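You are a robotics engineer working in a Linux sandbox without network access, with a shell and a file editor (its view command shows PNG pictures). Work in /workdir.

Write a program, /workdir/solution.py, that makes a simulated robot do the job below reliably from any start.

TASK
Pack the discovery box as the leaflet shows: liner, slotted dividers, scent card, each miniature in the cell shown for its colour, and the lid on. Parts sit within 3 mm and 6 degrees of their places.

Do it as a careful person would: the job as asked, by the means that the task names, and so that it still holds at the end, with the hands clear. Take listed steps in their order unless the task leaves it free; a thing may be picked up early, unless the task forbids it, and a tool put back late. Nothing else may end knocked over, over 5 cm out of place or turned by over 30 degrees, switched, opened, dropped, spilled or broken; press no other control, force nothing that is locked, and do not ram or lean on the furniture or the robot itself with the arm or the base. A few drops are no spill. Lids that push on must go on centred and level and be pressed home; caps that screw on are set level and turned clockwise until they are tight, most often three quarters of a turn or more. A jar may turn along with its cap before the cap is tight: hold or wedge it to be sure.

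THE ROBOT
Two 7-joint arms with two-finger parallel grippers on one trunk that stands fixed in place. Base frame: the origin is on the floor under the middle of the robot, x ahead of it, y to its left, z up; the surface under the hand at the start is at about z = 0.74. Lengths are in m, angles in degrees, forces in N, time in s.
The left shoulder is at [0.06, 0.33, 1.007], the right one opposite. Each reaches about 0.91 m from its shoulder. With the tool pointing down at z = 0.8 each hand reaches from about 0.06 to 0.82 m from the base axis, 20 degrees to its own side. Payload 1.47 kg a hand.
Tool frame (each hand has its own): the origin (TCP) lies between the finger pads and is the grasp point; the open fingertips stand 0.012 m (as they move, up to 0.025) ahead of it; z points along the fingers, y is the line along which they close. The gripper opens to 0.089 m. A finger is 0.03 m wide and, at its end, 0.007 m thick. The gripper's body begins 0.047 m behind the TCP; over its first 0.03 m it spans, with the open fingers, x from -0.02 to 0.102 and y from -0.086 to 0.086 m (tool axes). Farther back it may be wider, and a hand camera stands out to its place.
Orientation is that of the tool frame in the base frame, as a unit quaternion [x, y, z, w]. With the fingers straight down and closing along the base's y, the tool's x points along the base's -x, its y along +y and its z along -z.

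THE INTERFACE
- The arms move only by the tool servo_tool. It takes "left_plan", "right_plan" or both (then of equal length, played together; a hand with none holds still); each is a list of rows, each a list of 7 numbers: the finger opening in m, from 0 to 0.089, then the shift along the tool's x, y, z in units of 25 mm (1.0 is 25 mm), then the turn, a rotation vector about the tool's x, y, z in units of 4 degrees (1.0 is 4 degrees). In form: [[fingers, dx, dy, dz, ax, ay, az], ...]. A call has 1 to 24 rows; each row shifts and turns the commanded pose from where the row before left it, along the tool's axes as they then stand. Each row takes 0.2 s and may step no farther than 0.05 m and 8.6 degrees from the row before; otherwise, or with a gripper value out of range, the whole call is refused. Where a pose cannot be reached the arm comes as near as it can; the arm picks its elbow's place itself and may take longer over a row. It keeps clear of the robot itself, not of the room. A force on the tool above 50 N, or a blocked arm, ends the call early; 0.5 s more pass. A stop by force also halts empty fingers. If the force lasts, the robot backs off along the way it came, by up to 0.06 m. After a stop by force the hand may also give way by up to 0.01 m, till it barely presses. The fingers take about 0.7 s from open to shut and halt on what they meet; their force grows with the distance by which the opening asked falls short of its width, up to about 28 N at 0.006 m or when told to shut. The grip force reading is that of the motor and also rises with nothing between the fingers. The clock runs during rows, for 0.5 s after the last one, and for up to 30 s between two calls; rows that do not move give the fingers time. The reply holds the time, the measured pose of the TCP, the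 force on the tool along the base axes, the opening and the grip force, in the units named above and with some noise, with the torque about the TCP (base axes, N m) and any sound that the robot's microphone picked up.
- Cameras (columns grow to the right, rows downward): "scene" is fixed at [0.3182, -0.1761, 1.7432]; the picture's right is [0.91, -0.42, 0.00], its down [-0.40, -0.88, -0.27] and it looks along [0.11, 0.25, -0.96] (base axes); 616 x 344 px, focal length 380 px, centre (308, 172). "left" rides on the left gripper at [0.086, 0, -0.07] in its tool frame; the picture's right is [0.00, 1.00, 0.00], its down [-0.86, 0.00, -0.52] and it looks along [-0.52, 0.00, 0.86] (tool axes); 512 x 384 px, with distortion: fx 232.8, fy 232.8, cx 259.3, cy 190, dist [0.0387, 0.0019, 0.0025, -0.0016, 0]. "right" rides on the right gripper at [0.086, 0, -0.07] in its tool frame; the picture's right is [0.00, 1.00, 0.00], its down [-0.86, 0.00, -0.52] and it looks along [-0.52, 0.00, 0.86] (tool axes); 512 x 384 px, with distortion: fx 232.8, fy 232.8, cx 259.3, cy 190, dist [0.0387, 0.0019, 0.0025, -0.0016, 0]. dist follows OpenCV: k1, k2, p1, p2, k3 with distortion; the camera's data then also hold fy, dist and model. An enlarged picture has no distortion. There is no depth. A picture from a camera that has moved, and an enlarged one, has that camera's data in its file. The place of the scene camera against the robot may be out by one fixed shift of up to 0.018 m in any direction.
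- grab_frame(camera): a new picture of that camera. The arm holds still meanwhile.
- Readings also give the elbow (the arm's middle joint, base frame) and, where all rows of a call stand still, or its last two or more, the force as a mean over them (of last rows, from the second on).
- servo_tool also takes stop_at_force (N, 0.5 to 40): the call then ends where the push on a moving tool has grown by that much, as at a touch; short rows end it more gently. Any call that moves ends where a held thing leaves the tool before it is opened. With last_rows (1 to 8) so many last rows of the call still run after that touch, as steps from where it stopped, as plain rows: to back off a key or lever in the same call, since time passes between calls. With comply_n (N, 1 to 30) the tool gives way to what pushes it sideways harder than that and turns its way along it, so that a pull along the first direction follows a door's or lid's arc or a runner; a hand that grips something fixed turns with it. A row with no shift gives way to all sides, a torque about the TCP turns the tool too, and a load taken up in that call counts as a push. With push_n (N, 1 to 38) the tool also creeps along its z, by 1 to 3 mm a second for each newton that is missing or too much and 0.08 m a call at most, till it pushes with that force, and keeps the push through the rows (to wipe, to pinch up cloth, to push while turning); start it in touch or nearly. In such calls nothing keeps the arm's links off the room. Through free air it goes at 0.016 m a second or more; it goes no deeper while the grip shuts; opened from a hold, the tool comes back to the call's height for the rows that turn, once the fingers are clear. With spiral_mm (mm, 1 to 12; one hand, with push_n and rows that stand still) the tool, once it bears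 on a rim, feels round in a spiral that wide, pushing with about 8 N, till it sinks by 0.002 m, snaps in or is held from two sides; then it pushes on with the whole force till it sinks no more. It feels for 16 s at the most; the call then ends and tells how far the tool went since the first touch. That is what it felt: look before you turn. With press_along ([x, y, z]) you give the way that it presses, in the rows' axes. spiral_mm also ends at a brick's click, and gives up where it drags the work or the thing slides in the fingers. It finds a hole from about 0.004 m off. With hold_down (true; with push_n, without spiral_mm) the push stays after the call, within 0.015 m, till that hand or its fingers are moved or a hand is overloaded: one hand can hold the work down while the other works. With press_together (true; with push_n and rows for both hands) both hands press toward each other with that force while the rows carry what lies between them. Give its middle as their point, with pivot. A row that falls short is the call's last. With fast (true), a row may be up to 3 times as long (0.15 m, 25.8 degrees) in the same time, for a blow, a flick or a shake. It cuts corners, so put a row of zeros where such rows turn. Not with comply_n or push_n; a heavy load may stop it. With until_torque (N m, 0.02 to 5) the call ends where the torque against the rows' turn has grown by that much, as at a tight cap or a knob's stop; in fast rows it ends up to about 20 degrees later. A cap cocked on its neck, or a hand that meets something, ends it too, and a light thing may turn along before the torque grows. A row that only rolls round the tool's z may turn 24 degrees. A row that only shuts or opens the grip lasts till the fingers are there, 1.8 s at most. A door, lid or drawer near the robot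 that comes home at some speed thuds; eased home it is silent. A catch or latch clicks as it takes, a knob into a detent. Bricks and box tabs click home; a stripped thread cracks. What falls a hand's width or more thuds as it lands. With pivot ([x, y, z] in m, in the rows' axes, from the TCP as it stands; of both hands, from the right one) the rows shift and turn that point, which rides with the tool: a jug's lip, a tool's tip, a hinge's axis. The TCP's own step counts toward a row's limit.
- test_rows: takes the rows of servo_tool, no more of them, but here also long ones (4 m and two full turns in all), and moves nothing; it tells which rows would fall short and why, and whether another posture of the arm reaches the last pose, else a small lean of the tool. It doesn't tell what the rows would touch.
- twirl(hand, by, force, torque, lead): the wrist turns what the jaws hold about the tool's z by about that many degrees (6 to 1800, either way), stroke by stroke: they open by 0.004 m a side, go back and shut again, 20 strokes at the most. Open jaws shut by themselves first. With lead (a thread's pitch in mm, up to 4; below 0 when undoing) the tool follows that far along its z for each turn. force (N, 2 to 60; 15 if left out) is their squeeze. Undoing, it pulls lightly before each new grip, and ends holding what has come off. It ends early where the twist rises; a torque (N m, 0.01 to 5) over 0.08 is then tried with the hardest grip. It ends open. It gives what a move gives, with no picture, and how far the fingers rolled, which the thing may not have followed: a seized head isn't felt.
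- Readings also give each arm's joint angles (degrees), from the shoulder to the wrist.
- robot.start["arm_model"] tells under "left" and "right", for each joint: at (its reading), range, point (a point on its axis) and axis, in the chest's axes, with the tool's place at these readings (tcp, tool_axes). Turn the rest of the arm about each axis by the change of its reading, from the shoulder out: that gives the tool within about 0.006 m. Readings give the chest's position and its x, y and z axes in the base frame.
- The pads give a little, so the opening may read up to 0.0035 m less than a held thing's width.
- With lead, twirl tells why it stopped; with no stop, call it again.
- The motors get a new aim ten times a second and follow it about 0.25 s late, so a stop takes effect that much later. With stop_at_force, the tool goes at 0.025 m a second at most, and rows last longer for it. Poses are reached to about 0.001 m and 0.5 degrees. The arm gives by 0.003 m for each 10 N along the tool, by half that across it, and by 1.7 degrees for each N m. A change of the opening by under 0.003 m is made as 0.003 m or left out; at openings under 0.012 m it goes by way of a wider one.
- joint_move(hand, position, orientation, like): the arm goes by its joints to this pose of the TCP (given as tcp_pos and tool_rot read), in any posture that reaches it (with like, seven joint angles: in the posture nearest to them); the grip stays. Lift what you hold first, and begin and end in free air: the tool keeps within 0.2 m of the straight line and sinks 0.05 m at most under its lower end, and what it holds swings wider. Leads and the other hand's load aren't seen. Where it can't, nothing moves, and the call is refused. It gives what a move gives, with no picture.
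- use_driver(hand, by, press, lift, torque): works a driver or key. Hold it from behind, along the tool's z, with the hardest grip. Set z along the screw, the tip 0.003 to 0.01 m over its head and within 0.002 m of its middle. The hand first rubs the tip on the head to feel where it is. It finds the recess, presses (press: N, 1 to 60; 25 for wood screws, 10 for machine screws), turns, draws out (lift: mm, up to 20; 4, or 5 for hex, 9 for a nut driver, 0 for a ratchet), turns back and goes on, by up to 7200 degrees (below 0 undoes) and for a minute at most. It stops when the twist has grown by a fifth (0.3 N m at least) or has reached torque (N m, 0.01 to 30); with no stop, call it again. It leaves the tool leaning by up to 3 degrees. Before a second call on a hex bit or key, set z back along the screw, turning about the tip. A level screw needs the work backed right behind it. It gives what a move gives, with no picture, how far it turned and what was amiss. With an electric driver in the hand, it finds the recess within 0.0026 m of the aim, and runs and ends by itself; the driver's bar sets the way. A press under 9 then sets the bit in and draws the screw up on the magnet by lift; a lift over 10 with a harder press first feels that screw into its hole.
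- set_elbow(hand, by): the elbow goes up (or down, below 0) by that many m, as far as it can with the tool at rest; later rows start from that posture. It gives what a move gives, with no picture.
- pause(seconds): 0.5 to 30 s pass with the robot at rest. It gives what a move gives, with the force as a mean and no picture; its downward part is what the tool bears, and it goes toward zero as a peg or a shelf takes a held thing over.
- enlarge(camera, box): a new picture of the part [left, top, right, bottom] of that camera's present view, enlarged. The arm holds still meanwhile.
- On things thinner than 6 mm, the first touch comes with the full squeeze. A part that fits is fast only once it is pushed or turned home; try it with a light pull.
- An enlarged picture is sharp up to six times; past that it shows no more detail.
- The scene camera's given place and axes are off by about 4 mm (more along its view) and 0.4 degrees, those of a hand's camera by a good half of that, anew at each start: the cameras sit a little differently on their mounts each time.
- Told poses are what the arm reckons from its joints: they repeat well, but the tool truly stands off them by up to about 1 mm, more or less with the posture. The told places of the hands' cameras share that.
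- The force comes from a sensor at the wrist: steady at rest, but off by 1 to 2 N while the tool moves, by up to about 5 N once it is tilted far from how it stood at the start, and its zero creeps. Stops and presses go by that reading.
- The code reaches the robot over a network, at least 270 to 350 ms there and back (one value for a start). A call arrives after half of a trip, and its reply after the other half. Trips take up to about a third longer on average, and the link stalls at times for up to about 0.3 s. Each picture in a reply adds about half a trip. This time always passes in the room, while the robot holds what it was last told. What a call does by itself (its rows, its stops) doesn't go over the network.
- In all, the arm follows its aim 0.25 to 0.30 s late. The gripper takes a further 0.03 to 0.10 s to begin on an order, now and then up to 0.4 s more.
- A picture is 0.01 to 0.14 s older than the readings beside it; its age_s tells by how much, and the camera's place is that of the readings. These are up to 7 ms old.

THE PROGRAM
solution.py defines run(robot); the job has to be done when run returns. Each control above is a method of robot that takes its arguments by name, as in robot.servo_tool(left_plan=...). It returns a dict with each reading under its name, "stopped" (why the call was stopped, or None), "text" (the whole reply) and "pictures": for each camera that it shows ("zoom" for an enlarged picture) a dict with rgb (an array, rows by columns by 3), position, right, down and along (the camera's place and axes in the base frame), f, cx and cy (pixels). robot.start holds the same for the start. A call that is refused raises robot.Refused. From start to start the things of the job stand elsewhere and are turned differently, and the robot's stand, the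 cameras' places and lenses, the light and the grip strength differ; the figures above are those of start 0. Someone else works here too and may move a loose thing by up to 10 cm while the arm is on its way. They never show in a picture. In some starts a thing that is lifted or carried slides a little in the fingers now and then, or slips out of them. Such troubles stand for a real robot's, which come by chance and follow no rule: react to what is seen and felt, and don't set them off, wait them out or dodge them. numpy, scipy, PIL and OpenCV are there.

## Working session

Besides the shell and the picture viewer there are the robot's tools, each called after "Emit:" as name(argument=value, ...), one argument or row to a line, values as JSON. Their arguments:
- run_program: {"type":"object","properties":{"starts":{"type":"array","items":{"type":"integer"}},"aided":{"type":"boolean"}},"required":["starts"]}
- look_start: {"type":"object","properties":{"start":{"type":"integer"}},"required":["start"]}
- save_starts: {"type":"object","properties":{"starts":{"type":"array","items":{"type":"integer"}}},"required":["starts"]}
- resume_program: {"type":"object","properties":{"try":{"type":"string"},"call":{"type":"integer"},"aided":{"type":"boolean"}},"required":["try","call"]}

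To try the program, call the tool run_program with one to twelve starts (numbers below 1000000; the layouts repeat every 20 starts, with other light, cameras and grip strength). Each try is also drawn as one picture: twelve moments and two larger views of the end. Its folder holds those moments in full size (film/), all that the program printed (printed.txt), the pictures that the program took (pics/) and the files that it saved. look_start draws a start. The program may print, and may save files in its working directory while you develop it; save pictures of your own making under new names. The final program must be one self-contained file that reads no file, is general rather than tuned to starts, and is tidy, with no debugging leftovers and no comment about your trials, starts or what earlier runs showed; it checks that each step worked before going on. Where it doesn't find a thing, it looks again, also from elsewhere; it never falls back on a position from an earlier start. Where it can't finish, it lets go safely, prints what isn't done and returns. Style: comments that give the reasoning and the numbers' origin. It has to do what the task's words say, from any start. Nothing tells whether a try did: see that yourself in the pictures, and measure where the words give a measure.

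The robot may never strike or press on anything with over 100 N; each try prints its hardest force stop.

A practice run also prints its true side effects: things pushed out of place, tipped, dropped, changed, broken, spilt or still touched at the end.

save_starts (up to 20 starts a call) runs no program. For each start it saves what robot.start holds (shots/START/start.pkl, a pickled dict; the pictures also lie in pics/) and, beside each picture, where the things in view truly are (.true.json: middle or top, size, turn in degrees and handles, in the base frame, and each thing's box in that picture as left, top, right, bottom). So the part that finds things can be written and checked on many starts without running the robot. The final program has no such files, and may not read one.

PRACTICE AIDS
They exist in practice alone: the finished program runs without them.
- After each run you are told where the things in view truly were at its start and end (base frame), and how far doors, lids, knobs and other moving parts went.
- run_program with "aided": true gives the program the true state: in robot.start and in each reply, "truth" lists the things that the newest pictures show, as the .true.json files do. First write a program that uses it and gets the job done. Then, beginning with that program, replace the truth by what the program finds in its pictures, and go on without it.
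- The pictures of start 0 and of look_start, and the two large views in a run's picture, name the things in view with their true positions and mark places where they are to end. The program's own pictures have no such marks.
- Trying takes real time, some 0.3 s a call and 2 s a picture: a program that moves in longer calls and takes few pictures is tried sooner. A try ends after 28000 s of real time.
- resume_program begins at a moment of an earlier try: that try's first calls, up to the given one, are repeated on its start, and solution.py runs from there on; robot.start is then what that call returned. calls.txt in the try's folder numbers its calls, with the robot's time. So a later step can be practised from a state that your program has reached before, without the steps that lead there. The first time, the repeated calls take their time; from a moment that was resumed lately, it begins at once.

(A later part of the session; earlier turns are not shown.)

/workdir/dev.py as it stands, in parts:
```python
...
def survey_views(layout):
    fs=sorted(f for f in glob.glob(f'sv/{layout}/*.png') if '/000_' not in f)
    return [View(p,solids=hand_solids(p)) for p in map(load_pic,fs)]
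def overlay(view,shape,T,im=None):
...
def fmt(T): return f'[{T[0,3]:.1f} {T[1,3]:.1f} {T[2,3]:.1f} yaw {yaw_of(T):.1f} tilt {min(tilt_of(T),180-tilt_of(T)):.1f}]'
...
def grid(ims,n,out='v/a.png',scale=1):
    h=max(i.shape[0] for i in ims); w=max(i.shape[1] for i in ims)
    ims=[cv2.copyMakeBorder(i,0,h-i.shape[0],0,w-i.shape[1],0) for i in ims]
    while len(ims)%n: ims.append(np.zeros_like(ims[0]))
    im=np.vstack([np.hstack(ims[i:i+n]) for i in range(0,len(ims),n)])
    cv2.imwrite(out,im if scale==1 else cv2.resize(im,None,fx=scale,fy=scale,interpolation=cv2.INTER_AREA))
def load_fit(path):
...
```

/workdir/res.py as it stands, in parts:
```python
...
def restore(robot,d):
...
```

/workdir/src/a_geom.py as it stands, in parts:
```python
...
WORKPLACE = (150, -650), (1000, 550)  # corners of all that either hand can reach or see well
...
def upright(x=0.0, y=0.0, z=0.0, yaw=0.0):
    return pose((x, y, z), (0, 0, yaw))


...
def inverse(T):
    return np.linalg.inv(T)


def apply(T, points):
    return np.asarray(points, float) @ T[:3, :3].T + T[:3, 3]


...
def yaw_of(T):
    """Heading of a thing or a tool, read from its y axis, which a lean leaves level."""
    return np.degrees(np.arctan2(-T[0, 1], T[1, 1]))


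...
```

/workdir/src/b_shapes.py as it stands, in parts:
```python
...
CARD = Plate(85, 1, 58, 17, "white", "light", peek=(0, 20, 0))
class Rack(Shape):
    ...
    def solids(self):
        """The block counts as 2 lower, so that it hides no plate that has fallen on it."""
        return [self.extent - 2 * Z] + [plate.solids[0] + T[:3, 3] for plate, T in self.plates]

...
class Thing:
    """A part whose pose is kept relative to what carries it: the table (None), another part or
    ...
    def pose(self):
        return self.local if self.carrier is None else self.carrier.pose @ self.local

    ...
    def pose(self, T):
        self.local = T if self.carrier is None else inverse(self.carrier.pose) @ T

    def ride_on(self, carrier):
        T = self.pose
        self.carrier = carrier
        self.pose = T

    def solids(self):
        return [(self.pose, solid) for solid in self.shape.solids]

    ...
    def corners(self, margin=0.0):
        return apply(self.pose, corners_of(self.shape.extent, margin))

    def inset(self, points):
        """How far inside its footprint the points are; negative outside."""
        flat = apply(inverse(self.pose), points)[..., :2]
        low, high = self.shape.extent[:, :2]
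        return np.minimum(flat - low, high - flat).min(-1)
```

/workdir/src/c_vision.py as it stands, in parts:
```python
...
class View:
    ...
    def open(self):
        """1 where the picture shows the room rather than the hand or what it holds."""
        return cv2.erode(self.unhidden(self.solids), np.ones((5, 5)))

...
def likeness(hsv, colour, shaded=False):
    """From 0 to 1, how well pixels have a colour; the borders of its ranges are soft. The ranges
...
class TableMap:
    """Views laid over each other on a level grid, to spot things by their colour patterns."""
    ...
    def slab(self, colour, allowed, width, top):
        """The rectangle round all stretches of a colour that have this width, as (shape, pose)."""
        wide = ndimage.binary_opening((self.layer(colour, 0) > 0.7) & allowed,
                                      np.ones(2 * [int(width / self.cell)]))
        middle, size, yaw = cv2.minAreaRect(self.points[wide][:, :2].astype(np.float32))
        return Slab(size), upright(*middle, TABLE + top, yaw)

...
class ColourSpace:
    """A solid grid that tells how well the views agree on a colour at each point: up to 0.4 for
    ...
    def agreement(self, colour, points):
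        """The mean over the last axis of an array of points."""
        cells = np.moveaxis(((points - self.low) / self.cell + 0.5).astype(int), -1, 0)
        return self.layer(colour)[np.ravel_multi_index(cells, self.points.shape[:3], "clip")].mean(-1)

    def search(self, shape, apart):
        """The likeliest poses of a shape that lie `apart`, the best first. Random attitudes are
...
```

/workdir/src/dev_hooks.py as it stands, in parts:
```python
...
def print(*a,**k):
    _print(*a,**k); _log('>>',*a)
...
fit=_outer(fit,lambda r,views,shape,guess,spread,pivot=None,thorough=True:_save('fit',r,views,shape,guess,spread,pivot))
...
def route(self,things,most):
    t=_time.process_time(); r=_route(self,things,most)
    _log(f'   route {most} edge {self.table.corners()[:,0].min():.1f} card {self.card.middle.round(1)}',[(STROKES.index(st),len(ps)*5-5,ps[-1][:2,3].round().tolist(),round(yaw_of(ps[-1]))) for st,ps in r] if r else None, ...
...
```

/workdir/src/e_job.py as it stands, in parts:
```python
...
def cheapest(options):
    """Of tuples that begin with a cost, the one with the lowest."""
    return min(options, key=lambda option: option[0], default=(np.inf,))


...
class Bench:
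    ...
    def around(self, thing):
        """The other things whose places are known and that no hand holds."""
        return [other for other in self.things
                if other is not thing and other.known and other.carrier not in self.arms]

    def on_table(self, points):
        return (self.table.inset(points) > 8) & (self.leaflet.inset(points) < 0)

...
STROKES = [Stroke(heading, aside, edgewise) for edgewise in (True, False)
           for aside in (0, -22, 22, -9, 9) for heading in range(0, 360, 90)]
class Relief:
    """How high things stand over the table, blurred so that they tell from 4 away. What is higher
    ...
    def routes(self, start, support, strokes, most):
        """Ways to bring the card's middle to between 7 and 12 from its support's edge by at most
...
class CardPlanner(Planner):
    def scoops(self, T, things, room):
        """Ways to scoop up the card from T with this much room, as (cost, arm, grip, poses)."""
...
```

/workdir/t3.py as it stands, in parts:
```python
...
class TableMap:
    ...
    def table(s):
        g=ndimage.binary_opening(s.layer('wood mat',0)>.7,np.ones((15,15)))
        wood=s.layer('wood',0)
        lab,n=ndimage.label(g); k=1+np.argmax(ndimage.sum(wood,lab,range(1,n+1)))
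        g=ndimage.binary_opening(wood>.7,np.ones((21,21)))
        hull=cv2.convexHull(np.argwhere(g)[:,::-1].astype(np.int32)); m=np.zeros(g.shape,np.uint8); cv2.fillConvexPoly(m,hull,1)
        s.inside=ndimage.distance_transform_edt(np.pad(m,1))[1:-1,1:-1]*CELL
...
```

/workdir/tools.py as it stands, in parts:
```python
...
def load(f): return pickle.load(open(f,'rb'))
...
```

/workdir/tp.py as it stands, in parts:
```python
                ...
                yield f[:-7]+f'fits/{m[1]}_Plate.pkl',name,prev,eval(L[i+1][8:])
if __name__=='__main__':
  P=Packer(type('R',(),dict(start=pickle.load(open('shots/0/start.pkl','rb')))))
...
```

```bash
cd /workdir && sed -n 255,335p src/e_job.py; grep -n "class ColourSpace" -A100 src/c_vision.py
```

```text
    def locate_in_rack(self, plate, arms):
        """A plate has 3 of play along its slot and leans a little, so it gets a fit of its own."""
        plate.local = self.slots[plate]
        view = self.locate(self.rack, arms)
        self.rack_place = self.rack.middle
        view.solids += [(self.rack.pose, Rack.extent)]
        view.solids += [solid for other in self.plates if other is not plate
                        and other.carrier is self.rack for solid in other.solids()]
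        result = fit([view], plate.shape, plate.pose, (1.5, 0.5, 0.2, 1.5, 0.2, 0.7),
                     plate.pose @ upright(z=12))
        if result.matched < 0.6:
            plate.ride_on(None)
            raise Trouble(f"the {plate.name} is not in its slot")
        plate.pose = result.pose

    def locate_fallen(self, thing, seat):
        """Seek a plate, the liner or the lid in any attitude: where it fell, then round there,
        then all over the table. A clear fit ends the search; else the best one counts."""
        shape, fell, best = thing.shape, thing.middle, Fit(None)
        # The liner's own edges look much like a plate in it, so its seat only counts if it fell there.
        seeds = [self.base.pose @ seat @ upright(yaw=turn) for turn in (0, 180)
                 if np.linalg.norm((apply(self.base.pose, seat[:3, 3]) - fell)[:2]) < 45]
        if thing in self.slots:
            seeds.append(self.rack.pose @ self.slots[thing])
        if lies_flat(thing):
            seeds.append(thing.pose)
        for attempt in range(3):
            points = [fell]
            if attempt:
                views = self.look_round(fell, 320, 300, 3) if attempt == 1 else self.overview()
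                region = (fell, 220, 4) if attempt == 1 else (self.table.middle, 550, 6)
                found = ColourSpace(views, *region, self.around(thing), self.on_table).search(shape, 60)
                points = [apply(T, shape.extent.mean(0)) for T in found[:3]]
            for point in points:
                best = max(best, self.examine_fallen(thing, point, seeds), key=lambda result: result.merit)
                if best.merit > 0.74 - 0.05 * attempt:
                    thing.pose = best.pose
                    if shape.slotted:
                        self.lay_flat(thing)
                    return
        raise Lost(f"the {thing.name} was not found")

    def lay_flat(self, divider):
        """Where a divider lies flat, its shadow or a slot of the rack draws one long edge of the
        fit down by up to 4, which rolls it by up to 7 degrees. Undo that."""
        T, middle = divider.pose, pose(divider.shape.extent.mean(0))
        if abs(T[2, 2]) < 0.15 * abs(T[2, 1]):
            lift = max(self.floor_under(divider)[1] + 1 - divider.middle[2], 0)
            roll = np.degrees(np.arctan(T[2, 2] / T[2, 1]))
            divider.pose = raised(T, lift) @ middle @ pose(turn=roll * X) @ inverse(middle)

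    def refit_rack(self, views):
        """The rack is light and goes along with a push. One view leaves its height open by 4, but
        it stands on the table."""
        rack, spread = self.rack, (7, 7, 0.2, 0.2, 0.2, 3)
        level = upright(*rack.pose[:2, 3], TABLE, yaw_of(rack.pose))
        best = fit(views, rack.shape, level, spread)
        if best.matched < 0.65 and self.spot_near(rack, views, 70, yaw_of(level) + np.arange(-28, 29, 4)):
            best = max(best, fit(views, rack.shape, rack.pose, spread), key=lambda result: result.merit)
        rack.pose = best.pose if best.matched > 0.6 else level

    def examine_fallen(self, thing, point, seeds):
        """Look at a place from three sides and fit the thing there. If it lies off the middle of
        the views, look again."""
        shape = thing.shape
        for _ in range(2):
            views = self.look_round(point, 220, 90, 3)
            if len(views) < 3:
                return Fit(None)
            if self.rack.inset(point) > -40:
                self.refit_rack(views)
            result = fit_loose(ColourSpace(views, point, 110, 2.5, self.around(thing), self.on_table),
                               shape, seeds)
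            before, point = point, apply(result.pose, shape.extent.mean(0))
            if result.merit < 0.6 or np.linalg.norm((point - before)[:2]) < 40:
                break
        if thing in self.plates and (slots_show(views, shape, result.pose) if shape.slotted
                                     else heading_shows(views, result.pose)) < 0:
            result.pose = result.pose @ shape.upside_down
        return result

404:class ColourSpace:
405-    """A solid grid that tells how well the views agree on a colour at each point: up to 0.4 for
406-    it and down to -0.6 against it. A view has no say where the `things` hide the point, and none
407-    in favour where the colour may be theirs or lie beyond what is `on_table`."""
408-
409-    def __init__(self, views, middle, radius, cell, things, on_table):
410-        self.views, self.cell, self.things, self.layers = views, cell, things, {}
411-        self.low = np.r_[middle[:2] - radius, TABLE - 2.5 * cell]
412-        axes = map(np.arange, self.low, (*middle[:2] + radius, TABLE + 110), 3 * [cell])
413-        self.points = np.stack(np.meshgrid(*axes, indexing="ij"), -1)
414-        self.solids = [solid for thing in things for solid in thing.solids()]
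415-        flat = self.points.reshape(-1, 3)
416-        self.clear = [~hidden(flat, view.eye, self.solids) for view in views]
417-        self.plain = [on_table(view.eye + (flat - view.eye) * (TABLE - view.eye[2])
418-                               / (flat[:, 2:] - view.eye[2])) for view in views]
419-        self.free = flat[:, 2] > TABLE - cell
420-        for T, (low, high) in self.solids:
421-            local = apply(inverse(T), flat)
422-            self.free &= np.maximum(low - local, local - high).max(1) > -1.5
423-
424-    def layer(self, colour):
425-        if colour not in self.layers:
426-            alike = [(thing.pose, solid + [[-1], [1]]) for thing in self.things
427-                     if colour in thing.shape.colours for solid in thing.shape.bulk]
428-            rows, total = self.points.reshape(len(self.points), -1, 3), 0
429-            for view, clear, plain in zip(self.views, self.clear, self.plain):
430-                shown, telling, like = (view.sample(image, rows).ravel() for image in (
431-                    view.open, view.unhidden(alike), likeness(view.hsv, colour, colour != "white")))
432-                total += clear * shown * np.minimum(like - 0.6, 0.4 * plain * telling)
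433-            self.layers[colour] = np.where(self.free, total / len(self.views), -0.6)
434-        return self.layers[colour]
435-
436-    def agreement(self, colour, points):
437-        """The mean over the last axis of an array of points."""
438-        cells = np.moveaxis(((points - self.low) / self.cell + 0.5).astype(int), -1, 0)
439-        return self.layer(colour)[np.ravel_multi_index(cells, self.points.shape[:3], "clip")].mean(-1)
440-
441-    def search(self, shape, apart):
442-        """The likeliest poses of a shape that lie `apart`, the best first. Random attitudes are
443-        hung on points of its first colour; the best then climb by ever smaller random steps."""
444-        def rate(R, places):
445-            score = sum(weight * self.agreement(colour, (marks - middle) @ R.swapaxes(1, 2) + places[:, None])
446-                        for weight, colour, marks in shape.marks)
447-            return np.where(R[:, 2, 2] < shape.least_upright, -1, score)
448-        chance, middle = np.random.default_rng(0), shape.extent.mean(0)
449-        _, colour, marks = shape.marks[0]
450-        odds = np.maximum(self.layer(colour), 1e-3) ** 2
451-        R = Rotation.from_quat(chance.normal(size=(60000, 4))).as_matrix()
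452-        places = (chance.choice(self.points.reshape(-1, 3), len(R), p=odds / odds.sum())
453-                  - np.einsum("nij,nj->ni", R, chance.choice(marks, len(R)) - middle))
454-        best = np.argsort(-rate(R, places))[:200]
455-        for step in np.geomspace(10, 1, 25):
456-            steps = chance.normal(0, step, (200 * 40, 6)) * (chance.random((200 * 40, 6)) < 0.5)
457-            steps[::40] = 0
458-            R = np.repeat(R[best], 40, 0) @ Rotation.from_rotvec(np.radians(steps[:, 3:])).as_matrix()
459-            places = np.repeat(places[best], 40, 0) + steps[:, :3]
460-            scores = rate(R, places)
461-            best = scores.reshape(200, 40).argmax(1) + 40 * np.arange(200)
462-        chosen = []
463-        for k in best[np.argsort(-scores[best])]:
464-            if all(np.linalg.norm(places[k] - places[j]) > apart for j in chosen):
465-                chosen.append(k)
466-        return [pose(places[k], turn_of(R[k])) @ pose(-middle) for k in chosen]
467-
468-
469-def fit_loose(space, shape, seeds):
470-    """Fit a shape in any attitude, from where its colours put it and from the seeds: places where
471-    it may well stand although little of its colour would show. Other things have such edges too,
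472-    so the colour counts toward the merit."""
473-    views, middle, (_, colour, marks) = space.views, pose(shape.extent.mean(0)), shape.marks[0]
474-    starts = [*seeds, *space.search(shape, 5)[:8]]
475-    twins = [thing for thing in space.things if thing.shape is shape]
476-    for view in views:
477-        view.solids = view.solids + space.solids
478-
479-    def attempt(T, spread, thorough):
480-        result = fit(views, shape, T, spread, T @ middle, thorough)
481-        points = apply(result.pose, marks)
482-        expected = any(is_near(result.pose, seed, 10, 10) for seed in seeds)
483-        result.merit += 0.6 * max(space.agreement(colour, points), 0.2 if expected else -1)
484-        if any(np.median([twin.distance(point) for point in points]) < 3 for twin in twins):
485-            result.merit = 0
486-        return result
487-    best = max((attempt(T @ upright(yaw=turn), (3.5, 2, 2, 5, 2, 2), False)
488-                for T in starts for turn in shape.guesses), key=lambda result: result.merit)
489-    return max(best, attempt(best.pose, (1.5, 1, 1, 3, 1, 1), True), key=lambda result: result.merit)
490-
491-
492-def slots_show(views, shape, T):
493-    """How clearly the slots show in a divider at T: above zero if they are where they belong,
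494-    below if they are in its other half."""
495-    total = 0
496-    for view, half in itertools.product(views, (-1, 1)):
497-        heights = shape.height / 2 + half * shape.slotted * np.arange(3, 15.0)
498-        lines = apply(T, [[(x + dx, 0, z) for dx in np.arange(-4, 4.1, 1)]
499-                          for x in (-Liner.pitch / 2, Liner.pitch / 2) for z in heights])
500-        rgb = view.sample(view.image, lines)
501-        sides = (rgb[:, :1] + rgb[:, -1:]) / 2
502-        contrast = (np.linalg.norm(rgb[:, 3:6] - sides, axis=2).max(1)
503-                    - np.linalg.norm(rgb[:, 0] - sides[:, 0], axis=1))
504-        shown = view.inside(view.project(lines[:, 4]), 8) & ~hidden(lines[:, 4], view.eye, view.solids)
```

```bash
cd /workdir && python3 - <<'EOF'
import cv2,glob,numpy as np
a=cv2.imread('runs/079_start1003/fits/036_Plate.jpg'); b=cv2.imread('runs/079_start1003/fits/037_Plate.jpg')
cv2.imwrite('v/m.png',np.vstack([a[:,:1024],b[:,:1024]]))
EOF
sed -n 286,305p src/b_shapes.py; grep -n "class Thing" -A62 src/b_shapes.py
```

```text
        """The block counts as 2 lower, so that it hides no plate that has fallen on it."""
        return [self.extent - 2 * Z] + [plate.solids[0] + T[:3, 3] for plate, T in self.plates]

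    @property
    def pattern(self):
        filled = {T[1, 3]: plate.colour for plate, T in self.plates}
        terms = []
        for y in self.slots:
            colour, height = (filled[y], 35) if y in filled else ("black", 22)
            terms += [(0.4, colour, height, strips(0, 48, [y], 2)),
                      (-0.3, colour, height, strips(58, 66, [y], 4)),
                      (-0.15, colour, height, strips(0, 48, [y - 15, y + 15], 2))]
        return terms

    def outline(self, eye):
        return [e for plate, T in self.plates for e in placed(T, plate.outline, eye)]


class Miniature(Shape):
    """A clear glass block with a coloured core, a label on each side and a round cap."""
434:class Thing:
435-    """A part whose pose is kept relative to what carries it: the table (None), another part or
436-    an arm."""
437-
438-    def __init__(self, name, shape, T=None, carrier=None):
439-        self.name, self.shape, self.local, self.carrier = name, shape, T, carrier
440-        self.settled = True  # it stands on the table as far as is known
441-        self.taken_from = None
442-
443-    @property
444-    def known(self):
445-        return self.local is not None and getattr(self.carrier, "known", True)
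446-
447-    @property
448-    def pose(self):
449-        return self.local if self.carrier is None else self.carrier.pose @ self.local
450-
451-    @pose.setter
452-    def pose(self, T):
453-        self.local = T if self.carrier is None else inverse(self.carrier.pose) @ T
454-
455-    def ride_on(self, carrier):
456-        T = self.pose
457-        self.carrier = carrier
458-        self.pose = T
459-
460-    def solids(self):
461-        return [(self.pose, solid) for solid in self.shape.solids]
462-
463-    def distance(self, points, blocks=None):
464-        """How near the nearest of the points comes to its bulk or other blocks; negative inside."""
465-        local = apply(inverse(self.pose), points)
466-        return min(np.maximum(low - local, local - high).max(-1).min()
467-                   for low, high in blocks or self.shape.bulk)
468-
469-    @property
470-    def middle(self):
471-        return apply(self.pose, self.shape.extent.mean(0))
472-
473-    def corners(self, margin=0.0):
474-        return apply(self.pose, corners_of(self.shape.extent, margin))
475-
476-    def inset(self, points):
477-        """How far inside its footprint the points are; negative outside."""
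478-        flat = apply(inverse(self.pose), points)[..., :2]
479-        low, high = self.shape.extent[:, :2]
480-        return np.minimum(flat - low, high - flat).min(-1)
481-
482-
```

View /workdir/v/m.png

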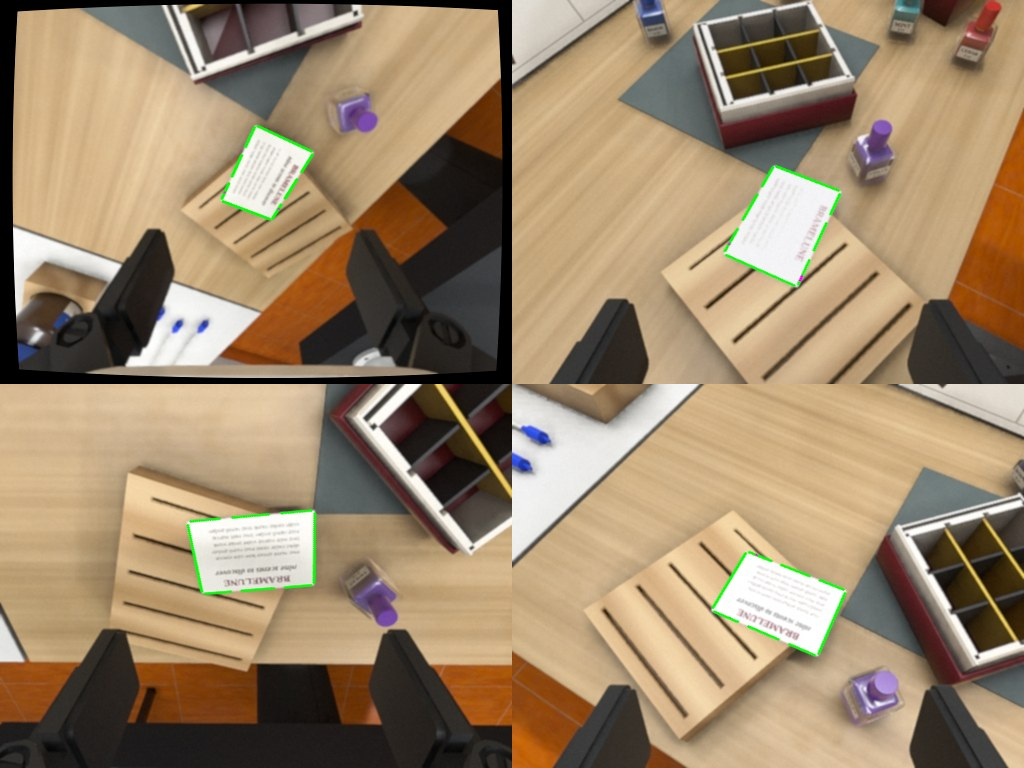

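```bash
cd /workdir && cat tu.py; cat res.py; grep -n "class Plate" -A75 src/b_shapes.py; ls runs/079_start1008/pics | awk -F_ '$1>186' | grep png | head -12; ls runs/079_start1101/fits | tail -22
```

```text
exec(open('dev.py').read())
exec(open('res.py').read().split('_ef=')[0])
d=pickle.load(open('runs/070_start1002/state197.pkl','rb'))
p,th=restore(type('R',(),dict(start=d['start'],Refused=Exception)),d)
L=pickle.load(open('runs/073_start1002/fits/001_Plate.pkl','rb')); th.ride_on(None); th.pose=L['result']
fixed=[p.rack,p.box,p.leaflet]
for most,things in ((5,fixed+[p.lid,*p.miniatures.values()]),(9,fixed)):
    t=time.time(); r=p.route(things,most)
    print([(STROKES.index(st),len(ps)*5-5,ps[-1][:2,3].round().tolist(),round(yaw_of(ps[-1]))) for st,ps in r] if r else None,time.time()-t)


# ======================= practice: take up an earlier try
class _R:
    def __init__(s,r,start): s._r=r; s.start=start; s.Refused=r.Refused
    def __getattr__(s,n): return getattr(s._r,n)
def restore(robot,d):
    p=Packer(_R(robot,d['start']))
    for a,m in zip(p.arms,d['mounts']):
        a.reading=robot.start; a.aim=a.pose; a.mount_error=m; a.opening=a.gap if a.gap>3 else 0
    p.table=Thing('table',Shape(),d['table'][0]); p.table.shape.extent=d['table'][1]; p.table.shape.solids=[d['table'][1]]; p.bare=d['bare']
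    by={t.name:t for t in p.things}
    for t in p.things: t.carrier=None
    for t in p.things: t.local=d['things'][t.name][0] if t.name in d['things'] else None
    for n,(T,c) in d['things'].items():
        if c: by[n].ride_on(by[c])
    p.base=by[d['base']]; p.rack_place=p.rack.middle
    p.liner.shape.guesses=(0,); p.liner.shape.turns=yaw_of(p.liner.pose)+np.arange(-44,45,4)
    return p,by[d['name']]
_ef=Packer.examine_fallen
def examine_fallen(self,thing,*a):
    r=_ef(self,thing,*a)
    _log('   TRUE',[(t['centre'],t['yaw'],t['tilt']) for t in _TRUTH[0] or [] if t['name'].split()[-2:]==thing.name.split()[-2:]])
    return r
Packer.examine_fallen=examine_fallen
def run(robot):
    d=pickle.load(open('/workdir/'+STATE,'rb')); _log('DROP')
    p,th=restore(_Spy(robot),d); th.settled=False
    try: p.pack(th,d['seat']); print('packed',th.name)
    except Trouble as e: print('Not done',e)
    p.withdraw()
177:class Plate(Shape):
178-    """A divider or the card, standing on edge along x. A divider is `slotted` from above (1) or
179-    from below (-1). The fingers reach `depth` down it; their pads begin 5 from the tips."""
180-    guesses, least_upright = (0,), 0.0
181-
182-    def __init__(self, length, width, height, depth, colour, channel, slotted=0, peek=(0, 0, 0)):
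183-        self.length, self.width, self.height, self.depth = length, width, height, depth
184-        self.colour, self.channel, self.slotted, self.peek = colour, channel, slotted, peek
185-        self.extent = block((-length / 2, length / 2), (-width / 2, width / 2), (0, height))
186-        self.solids = [self.extent + [[0.3], [-0.3]]]
187-        self.colours = ["charcoal" if colour == "black" else colour]
188-        self.upside_down = pose((0, 0, height), (180, 0, 0))
189-        self.loose = 28 if slotted else 0  # then a divider is 12 into its grooves
190-
191-    def grid(self, margin):
192-        """Points all over its face and so far beyond its edges."""
193-        x, z = np.meshgrid(np.linspace(-1, 1, 13) * (self.length / 2 + margin),
194-                           np.linspace(-margin, self.height + margin, 5))
195-        return np.dstack([x, 0 * x, z])
196-
197-    @cached_property
198-    def marks(self):
199-        """Its colour on its face, and another one 4 beyond its edges."""
200-        rim = np.vstack([self.grid(4)[[0, -1]].reshape(-1, 3), self.grid(4)[:, [0, -1]].reshape(-1, 3)])
201-        return [(1, *self.colours, self.grid(-2.5).reshape(-1, 3)), (-0.7, *self.colours, rim)]
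202-
203-    def outline(self, eye):
204-        low, high = self.extent
205-        middle = (low + high) / 2
206-        edges = []
207-        for axis in range(3):
208-            i, j = [k for k in range(3) if k != axis]
209-            for si, sj in itertools.product((0, 1), repeat=2):
210-                start = middle.copy()
211-                start[i], start[j] = self.extent[si, i], self.extent[sj, j]
212-                outward, end = np.sign(start - middle), start.copy()
213-                facing = ((eye - start) * outward > 0).sum()
214-                if axis != 1 and facing == 1:
215-                    start[axis], end[axis] = low[axis] + 1.5, high[axis] - 1.5
216-                    edges += edge(start, end, -outward, self.channel, step=1.5)
217-                elif axis == 1 and facing and abs(eye[1]) < 15:
218-                    # Seen edge-on, only these short edges tell where it ends, so they count often.
219-                    start[1], end[1] = -0.1, 0.1
220-                    look = (self.channel, 1) if facing == 1 else ("any", 0)
221-                    edges += 12 * edge(start, end, -outward, *look)
222-        return [e for e in edges if abs(abs(e[0]) - Liner.pitch / 2) > 3.5]
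223-
224-    def grips(self, lean):
225-        return [self.pinch((0, 0, self.height - self.depth), yaw) for yaw in (0, 180)]
226-
227-    def top_grips(self):
228-        """Shallower ones along its upper edge, for where there is less room."""
229-        return [self.pinch((x, 0, self.height - 12), yaw) for x in (0, -20, 20) for yaw in (0, 180)]
230-
231-    def fallen_grips(self):
232-        """By its faces from all round; a divider, which is stiff, also across its long edges near
233-        one end, with the camera on that side so that it sees the rest."""
234-        grips = self.grips(0) + self.top_grips()
235-        end, top = self.length / 2 - 10, self.height - 9
236-        places = [(end, top, 45), (end, top, 70), (end, self.height / 2, 90), (end, 9, 110),
237-                  (end, 9, 135), (end, 9, 160), (20, 10, 180), (0, 10, 180)]
238-        for (x, z, lean), side, turn in itertools.product(places, (0, 180), (0, 180)):
239-            grips.append(upright(yaw=side) @ self.pinch((x, 0, z), 0, lean) @ upright(yaw=turn))
240-        for x, side, face, tilt, lean in itertools.product(
241-                (38, 22) if self.slotted else (), (0, 180), (-90, 90), (-20, 0, 20), (-25, 0, 25)):
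242-            over = pose((x, 0, self.height / 2), (face + tilt, 0, 0))
243-            grips.append(upright(yaw=side) @ over @ tool_down((0, 0, 2), 180, lean)
244-                         @ pose((0, 0, -finger_tip(self.height))))
245-        return grips
246-
247-    def span(self, grip):
248-        return self.width if abs(grip[1, 1]) > 0.7 else self.height
249-
250-    def beyond(self, grip):
251-        """Across its edges, the fingers feel on down to what it lies on."""
252-        return 0 if self.span(grip) == self.width else 4 + self.height / 2 * abs(grip[1, 1])
190_zoom.png
191_zoom.png
197_zoom.png
206_zoom.png
217_left.png
219_zoom.png
224_left.png
226_left.png
228_zoom.png
231_left.png
234_left.png
236_left.png
058_Lid.jpg
058_Lid.pkl
059_Liner.jpg
059_Liner.pkl
060_Lid.jpg
060_Lid.pkl
061_Lid.jpg
061_Lid.pkl
062_Lid.jpg
062_Lid.pkl
063_Liner.jpg
063_Liner.pkl
064_Liner.jpg
064_Liner.pkl
065_Lid.jpg
065_Lid.pkl
066_Lid.jpg
066_Lid.pkl
067_Lid.jpg
067_Lid.pkl
068_Lid.jpg
068_Lid.pkl
```

```bash
cd /workdir && cat dev.py | cut -c1-220; grep -l "ColourSpace" t*.py; cat tr.py | cut -c1-220; sed -n 21,24p src/dev_hooks.py | cut -c180-600
```

```text
import json,glob,sys,os,pickle,time
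_src=''.join(open(f).read() for f in sorted(glob.glob('src/[a-z]_*.py')))
exec(compile(_src,'solution','exec'))
def load_pic(png):
    d=json.load(open(png[:-4]+'.json')); d['rgb']=cv2.imread(png)[:,:,::-1].copy(); return d
def truth_of(layout):
    return json.load(open(f'shots/{layout}/pics/000_scene.true.json'))['things']
def hand_solids(pic,gap=88.8):
    # tool pose from the told camera pose
    axes=np.column_stack([pic[k] for k in ('right','down','along')]); C=np.eye(4); C[:3,:3]=axes; C[:3,3]=1000*np.array(pic['position'])
    M=np.eye(4); M[:3,:3]=Rotation.from_matrix(np.array([[0,1,0],[-.857,0,-.515],[-.515,0,.857]]).T).as_matrix(); M[:3,3]=(86,0,-70)
    class A: pass
    a=A(); a.gap=gap; a.pose=C@inverse(M); return Arm.solids(a)
def survey_views(layout):
    fs=sorted(f for f in glob.glob(f'sv/{layout}/*.png') if '/000_' not in f)
    return [View(p,solids=hand_solids(p)) for p in map(load_pic,fs)]
def overlay(view,shape,T,im=None):
    if im is None: im=view.rgb[:,:,::-1].copy()
    e=Edges(view,shape,T,1.5)
    if e.count:
        sc=max(0.5,2*e.pixel)
        off,found=e.nearest(sc)
        for u,o,f in zip(view.project(e.points),off,found):
            cv2.circle(im,tuple((u*16).astype(int).tolist()),12,(0,255,0) if f and abs(o)<0.6*sc else (255,0,255),-1,cv2.LINE_AA,4)
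    return im
def fmt(T): return f'[{T[0,3]:.1f} {T[1,3]:.1f} {T[2,3]:.1f} yaw {yaw_of(T):.1f} tilt {min(tilt_of(T),180-tilt_of(T)):.1f}]'
def fmt6(D): return np.round(np.r_[D[:3,3],turn_of(D)],2).tolist()
def grid(ims,n,out='v/a.png',scale=1):
    h=max(i.shape[0] for i in ims); w=max(i.shape[1] for i in ims)
    ims=[cv2.copyMakeBorder(i,0,h-i.shape[0],0,w-i.shape[1],0) for i in ims]
    while len(ims)%n: ims.append(np.zeros_like(ims[0]))
    im=np.vstack([np.hstack(ims[i:i+n]) for i in range(0,len(ims),n)])
    cv2.imwrite(out,im if scale==1 else cv2.resize(im,None,fx=scale,fy=scale,interpolation=cv2.INTER_AREA))
def load_fit(path):
    d=pickle.load(open(path,'rb')); vs=[]
    for w in d['views']:
        T=w['told']; pic=dict(rgb=cv2.imdecode(w['rgb'],1),f=w['focal'][0],fy=w['focal'][1],cx=w['centre'][0],cy=w['centre'][1],position=T[:3,3]/1000,right=T[:3,0],down=T[:3,1],along=T[:3,2])
        v=View(pic,solids=w['solids'],wood=w.get('wood',180*WOOD)); v.pose=w['pose'].copy(); vs.append(v)
    a=d['attrs']; nm=d['shape']
    if nm=='Plate': sh=CARD if a['length']==85 else BLACK_DIVIDER if a['colour']=='black' else YELLOW_DIVIDER
    elif nm=='Miniature': sh=Miniature(a['colour'])
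    elif nm=='Rack': 
        b=Bench(type('R',(),dict(start=pickle.load(open('shots/0/start.pkl','rb'))))); sh=b.rack.shape
        for t in b.plates[:5-a['n']]: t.carrier=None
    else: sh=globals()[nm]()
    d['views']=vs; d['shape']=sh
    return d
def load_views(ws):
    vs=[]
    for w in ws:
        T=w['told']; pic=dict(rgb=cv2.imdecode(w['rgb'],1),f=w['focal'][0],fy=w['focal'][1],cx=w['centre'][0],cy=w['centre'][1],position=T[:3,3]/1000,right=T[:3,0],down=T[:3,1],along=T[:3,2])
        v=View(pic,solids=w['solids'],wood=w.get('wood',180*WOOD)); v.pose=w['pose'].copy(); vs.append(v)
    return vs
def load_plate(f):
    d=pickle.load(open(f,'rb'))
    p=Packer(type('R',(),dict(start=pickle.load(open('shots/0/start.pkl','rb')))))
    p.table=Thing('table',Shape(),d['table'][0]); p.table.shape.extent=d['table'][1]; p.bare=d['bare']
    by={t.name:t for t in p.things}
    for t in p.things: t.carrier=None; t.local=d['things'][t.name][0] if t.name in d['things'] else None
    for n,(T,c) in d['things'].items():
        if c: by[n].ride_on(by[c])
    p.base=p.liner; d['wide']=load_views(d['wide']); d['close']=load_views(d['close'])
    return p,by[d['name']],d
t25.py
t27.py
tp.py
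tq.py
from dev import *
for f in sorted(glob.glob('runs/052_start*/fits/*_Rack.pkl')):
    d=load_fit(f)
    if len(d['views'])<3 or d['matched']>0.72: continue
    g=d['guess']; sh=d['shape']; t=time.time()
    chart=TableMap(d['views'],g[:2,3]-170,g[:2,3]+170)
    allowed=np.linalg.norm(chart.points-g[:3,3],axis=2)<70
    T,s=chart.spot(sh,allowed,yaw_of(g)+np.arange(-28,29,4))
    r=fit(d['views'],sh,T,(7,7,.2,.2,.2,3))
    tr=[(t['centre'],t['yaw']) for t in d['truth'] if 'rack' in t['name']]
    print(f[9:-9],f"{d['matched']:.2f} spot {s:.2f}",fmt(T),f'{r.matched:.2f} {r.merit:.2f}',fmt(r.pose),tr,f'{time.time()-t:.0f}s')
```

```bash
cd /workdir && cat > tv.py <<'EOF'
from dev import *
exec(open('res.py').read().split('_ef=')[0])
d=pickle.load(open('runs/079_start1101/state214.pkl','rb'))
p,th=restore(type('R',(),dict(start=d['start'],Refused=Exception)),d)
L=load_fit('runs/079_start1101/fits/046_Plate.pkl'); vs=L['views']
for v in vs: v.solids=v.solids[:7]
th.ride_on(None); point=d['last'][:3,3].copy(); point[2]=769
sp=ColourSpace(vs,point,110,2.5,p.around(th),p.on_table)
print(point)
for T in sp.search(CARD,5)[:8]: print(fmt(T),apply(T,CARD.extent.mean(0)).round())
best=None
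for s in (-6,6):
    T=upright(442,126,771,-79)@pose(turn=(s,0,0))@pose((0,0,-29))
    print(s,[round(sp.agreement(c,apply(T,m)),2) for w,c,m in CARD.marks])
    r=fit(vs,CARD,T,(3.5,2,2,5,2,2),T@pose((0,0,29)),False); print(fmt(r.pose),r.matched,r.merit,[round(sp.agreement(c,apply(r.pose,m)),2) for w,c,m in CARD.marks])
    if best is None or r.merit>best.merit: best=r
grid([overlay(v,CARD,best.pose) for v in vs]+[cv2.cvtColor((255*likeness(v.hsv,'white',False)).astype(np.uint8),cv2.COLOR_GRAY2BGR) for v in vs],3,'v/m.png',0.85)
EOF
python3 tv.py; grep -n "def likeness" -A32 src/*.py | cut -d- -f3- | cut -c1-130
```

```text
[466.40514081  60.81425385 769.        ]
[595.5 -7.1 889.9 yaw 45.6 tilt 89.4] [575. -28. 890.]
[557.7 -50.5 882.5 yaw 48.9 tilt 89.7] [577. -29. 883.]
[587.6 -7.2 882.5 yaw 57.4 tilt 89.3] [572. -32. 883.]
[606.3 -17.0 884.9 yaw -152.0 tilt 86.5] [581. -31. 887.]
[558.6 -51.1 873.6 yaw 48.8 tilt 82.9] [577. -29. 877.]
[609.8 -79.6 821.0 yaw -91.8 tilt 62.2] [584. -80. 835.]
[587.2 -6.4 871.5 yaw -121.5 tilt 86.8] [572. -31. 873.]
[584.6 -26.8 854.5 yaw 64.6 tilt 63.6] [571. -49. 867.]
-6 [np.float64(-0.35), np.float64(-0.38)]
[439.4 125.9 743.0 yaw -79.4 tilt 5.5] 0.7276422764227642 0.6485507246376813 [np.float64(-0.34), np.float64(-0.38)]
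6 [np.float64(-0.39), np.float64(-0.43)]
[439.4 125.9 743.0 yaw -79.4 tilt 5.5] 0.7296747967479674 0.6503623188405797 [np.float64(-0.34), np.float64(-0.38)]
src/c_vision.py:89:def likeness(hsv, colour, shaded=False):
    """From 0 to 1, how well pixels have a colour; the borders of its ranges are soft. The ranges
    are for faces that look up; `shaded` lets in flanks too, except where they would be just grey."""
    middle, reach, palest, deepest, darkest, lightest = COLOURS[colour]
    darkest *= 1 if not shaded else 0.75 if colour == "white" else 0.4
    hue, saturation, value = np.moveaxis(hsv, -1, 0)
    margins = [(reach - abs(wrap(hue - middle))) / 4, (saturation - palest) / 0.08,
               (deepest - saturation) / 0.08, (value - darkest) / 0.1, (lightest - value) / 0.1]
    return np.clip(np.minimum.reduce(margins) + 0.5, 0, 1).astype(np.float32)


class TableMap:
    """Views laid over each other on a level grid, to spot things by their colour patterns."""
    cell = 2.0

    def __init__(self, views, low, high):
        self.views, self.layers = views, {}
        x, y = np.meshgrid(*(np.arange(a, b, self.cell) for a, b in zip(low, high)))
        self.points = np.dstack([x, y, np.full(x.shape, TABLE)])

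    def layer(self, colour, height):
        """In what share of the views the points at this height have the colour."""
        if (colour, height) not in self.layers:
            points, total, seen = self.points + height * Z, 0, 0
            for view in self.views:
                # Glare pales what is seen from straight above, and flat views smear it.
                slope = np.linalg.norm((points - view.eye)[..., :2], axis=2) / (view.eye[2] - TABLE)
                weight = np.interp(slope, (0.1, 0.3, 1, 1.5), (0.3, 1, 1, 0))
                weight *= view.sample(view.open, points)
                total += weight * view.sample(likeness(view.hsv, colour), points)
                seen += weight
            self.layers[colour, height] = (total / np.maximum(seen, 0.2)).astype(np.float32)
        return self.layers[colour, height]

src/e_job.py:201:        def likeness_of_ray(T):
            return max((unit(apply(T, arm.mount[:3, 3]) - point) @ unit(view.eye - point)
                        for view in views), default=0)
        while options and len(views) < count:
            _, index = cheapest((cost + 12 * likeness_of_ray(T) + difference(T, arm.aim)[1] / 300, i)
                                for i, (cost, T) in enumerate(options))
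            with contextlib.suppress(Short):  # another side will do
                self.go(arm, options.pop(index)[1], OPEN)
                views.append(arm.picture(point + corners_of(np.zeros((2, 3)), radius)))
        return views

    def measure(self, thing, arm, enough=0.6):
        """Fit a thing from where the hand is. Returns the view, or None if it isn't there."""
        shape, before = thing.shape, thing.pose
        view = self.picture(arm, thing.corners(25))
        turns = shape.turns if shape.symmetry == 4 else yaw_of(before) + np.arange(-8, 9, 2)
        self.spot_near(thing, [view], 25, turns)  # glare may hide its colour; then start from before
        view.solids += self.packed_solids() if thing is self.base else []
        best = fit_turned([view], shape, [thing.pose @ upright(yaw=turn) for turn in shape.guesses],
                          shape.spread)
        thing.pose = best.pose if best.merit > enough else before
        return view if best.merit > enough else None

    def look_at(self, thing, arms, distance, tried=()):
        """Take the first arm that can to an easy, untried viewpoint. Returns the arm, or None."""
        cost, *choice = cheapest(
            (cost + rank + sum(difference(T, old)[1] < 45 for old in tried), arm, T)
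            for rank, arm in enumerate(arms) if not arm.load
            for cost, T in self.viewpoints(thing.middle, arm, distance))
        if cost == np.inf:
            return None
        self.go(*choice, OPEN)
        return choice[0]
```

View /workdir/v/m.png

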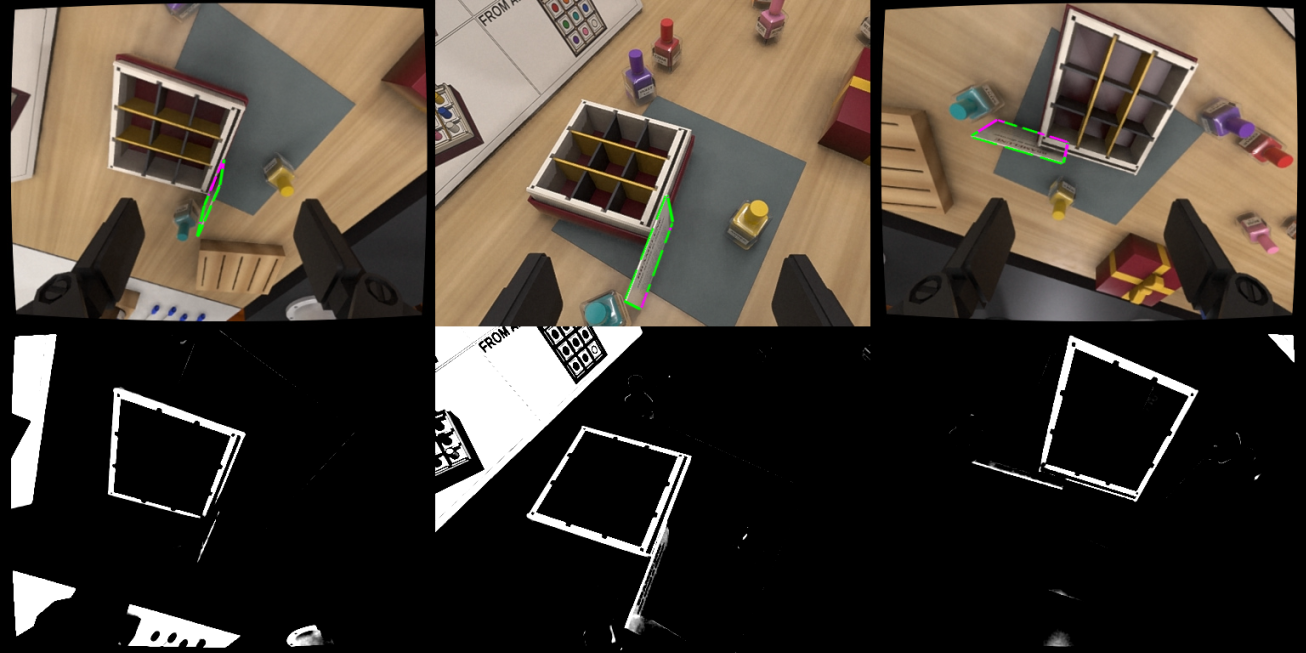

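```bash
cd /workdir && cat > tw.py <<'EOF'
from dev import *
exec(open('res.py').read().split('_ef=')[0])
def setup(run,call,fitno,layout):
    d=pickle.load(open(f'runs/{run}/state{call}.pkl','rb'))
    p,th=restore(type('R',(),dict(start=d['start'],Refused=Exception)),d)
    L=pickle.load(open(f'runs/{run}/fits/{fitno:03d}_Plate.pkl','rb')); th.ride_on(None); th.pose=L['result']
    chart=TableMap(survey_views(layout),*WORKPLACE)
    p.mat=Thing("mat", *chart.slab("mat", p.on_table(chart.points) & (p.box.inset(chart.points) < 0), 18, 2))
    return p,th
def draw(p,things,r=None):
    rel=Relief(p.table,things); im=cv2.cvtColor((255-np.clip(np.sqrt(rel.heights)*30,0,255)).astype(np.uint8),cv2.COLOR_GRAY2BGR)
    im=cv2.resize(im,None,fx=2,fy=2)
    P=lambda q:(q[...,:2]-WORKPLACE[0]).astype(np.int32)
    for q in P(p.card.corners()): cv2.circle(im,tuple(q.tolist()),2,(0,0,255),-1)
    for st,ps in r or []:
        for T in ps[::3]: cv2.polylines(im,[P(apply(T,np.array([(-42.5,-29,0),(42.5,-29,0),(42.5,29,0),(-42.5,29,0)])))],True,(0,160,0))
    return im[::-1]
if __name__=='__main__':
    ims=[]
    for a in (('079_start1008',177,33,8),('079_start1014',194,36,14)):
        p,th=setup(*a); fixed=[p.rack,p.mat,p.box,p.leaflet]
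        t=time.time(); r=p.route(fixed,9); print(r and [(STROKES.index(st),len(ps)*5-5) for st,ps in r],time.time()-t)
        ims.append(draw(p,fixed,r)[100:-300])
    grid(ims,2,'v/m.png',0.75)
EOF
python3 tw.py
```

```text
None 48.195555686950684
None 0.384857177734375/workdir/tw.py:11: RuntimeWarning: invalid value encountered in sqrt
  rel=Relief(p.table,things); im=cv2.cvtColor((255-np.clip(np.sqrt(rel.heights)*30,0,255)).astype(np.uint8),cv2.COLOR_GRAY2BGR)
/workdir/tw.py:11: RuntimeWarning: invalid value encountered in cast
  rel=Relief(p.table,things); im=cv2.cvtColor((255-np.clip(np.sqrt(rel.heights)*30,0,255)).astype(np.uint8),cv2.COLOR_GRAY2BGR)
```

View /workdir/v/m.png

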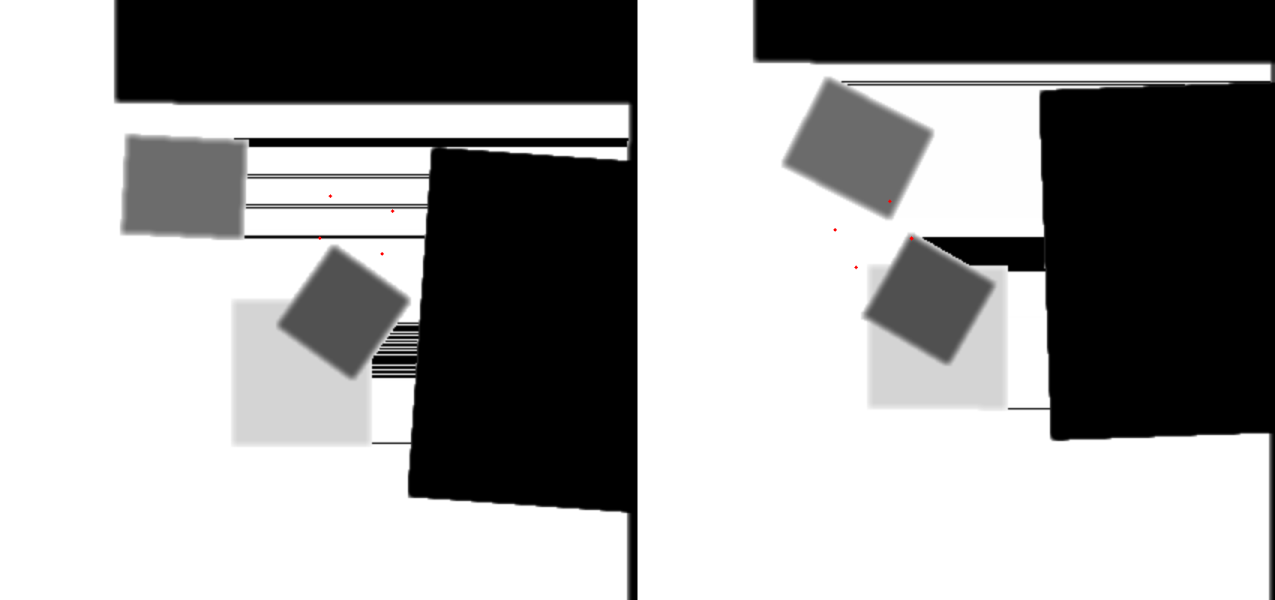

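```bash
cd /workdir && cat > tx.py <<'EOF'
from tw import *
p,th=setup('079_start1008',177,33,8); fixed=[p.rack,p.mat,p.box,p.leaflet]
T=p.card.pose; start=upright(*p.card.middle,np.degrees(np.arctan2(T[1,0],T[0,0])))
rel=Relief(p.table,fixed); t=time.time(); n=0
allows=rel.allows; pts=[]
def spy(stroke,starts):
    if stroke is STROKES[0]: pts.extend((s[0,3],s[1,3],yaw_of(s)%180) for s in starts)
    return allows(stroke,starts)
rel.allows=spy
for r in rel.routes(start,p.table,STROKES,9):
    n+=1
    if n<25:
        E=r[-1][1][-1]@inverse(start)@T
        print(len(r),fmt(r[-1][1][-1]),cheapest(p.scoops(E,[p.table,*fixed],4))[0],f'{time.time()-t:.0f}')
    else: break
print(n,time.time()-t,len(pts)); pts=np.array(pts); print(pts[np.argsort(pts[:,0])[:10]].round())
print(p.mat.corners()[::2,:2].round().tolist(),p.rack.corners()[::2,:2].round().tolist(),p.table.corners()[::2,:2].round().tolist())
EOF
python3 tx.py
```

```text
4 [307.8 99.5 741.0 yaw 177.0 tilt 0.0] 5.910371893854643 0
4 [308.0 81.4 741.0 yaw -175.9 tilt 0.0] 5.132553614018306 0
5 [308.1 51.0 741.0 yaw -165.1 tilt 0.0] 7.518643278052581 1
5 [311.2 40.7 741.0 yaw -161.6 tilt 0.0] 7.95617932088588 1
5 [310.4 28.4 741.0 yaw -158.0 tilt 0.0] 8.66132034775987 1
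5 [308.1 104.5 741.0 yaw 177.0 tilt 0.0] 5.889880512796779 1
5 [307.7 86.3 741.0 yaw -175.9 tilt 0.0] 5.15546380387422 1
5 [308.1 80.7 741.0 yaw -168.7 tilt 0.0] 7.021942527456639 1
5 [309.5 47.4 741.0 yaw -147.2 tilt 0.0] inf 1
5 [308.9 34.0 741.0 yaw -140.1 tilt 0.0] inf 1
5 [310.9 18.1 741.0 yaw -129.3 tilt 0.0] inf 1
5 [307.9 14.1 741.0 yaw -125.8 tilt 0.0] inf 1
5 [308.0 -79.5 741.0 yaw -54.1 tilt 0.0] inf 1
5 [311.0 -83.5 741.0 yaw -50.6 tilt 0.0] inf 1
5 [308.7 38.4 741.0 yaw -132.9 tilt 0.0] inf 1
5 [309.7 11.8 741.0 yaw -122.2 tilt 0.0] inf 1
5 [307.2 7.5 741.0 yaw -118.6 tilt 0.0] 11.223851030499407 1
5 [307.3 -69.2 741.0 yaw -61.3 tilt 0.0] 11.059015105230536 1
5 [309.6 -69.4 741.0 yaw -54.1 tilt 0.0] inf 1
5 [308.9 17.3 741.0 yaw -118.6 tilt 0.0] 10.963742694372169 1
5 [309.0 -59.4 741.0 yaw -61.3 tilt 0.0] 10.862398524421298 1
5 [307.3 17.0 741.0 yaw -111.4 tilt 0.0] 9.314569801218395 1
5 [307.4 -41.6 741.0 yaw -68.5 tilt 0.0] 9.200866087844606 1
5 [309.3 -46.2 741.0 yaw -64.9 tilt 0.0] 9.864326627404395 1
25 0.8348202705383301 323
[[308.  99. 177.]
 [308.  81.   4.]
 [318.  99. 177.]
 [318.  82.   4.]
 [332.  57.  15.]
 [333.  97. 177.]
 [333.  98. 177.]
 [333.  83.   4.]
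 [335.  49.  18.]
 [343.  42.  22.]]
[[460.0, -144.0], [460.0, 48.0], [642.0, -144.0], [642.0, 48.0]] [[320.0, 266.0], [476.0, 259.0], [314.0, 140.0], [470.0, 133.0]] [[990.0, -650.0], [300.0, -650.0], [990.0, 314.0], [300.0, 314.0]]
```

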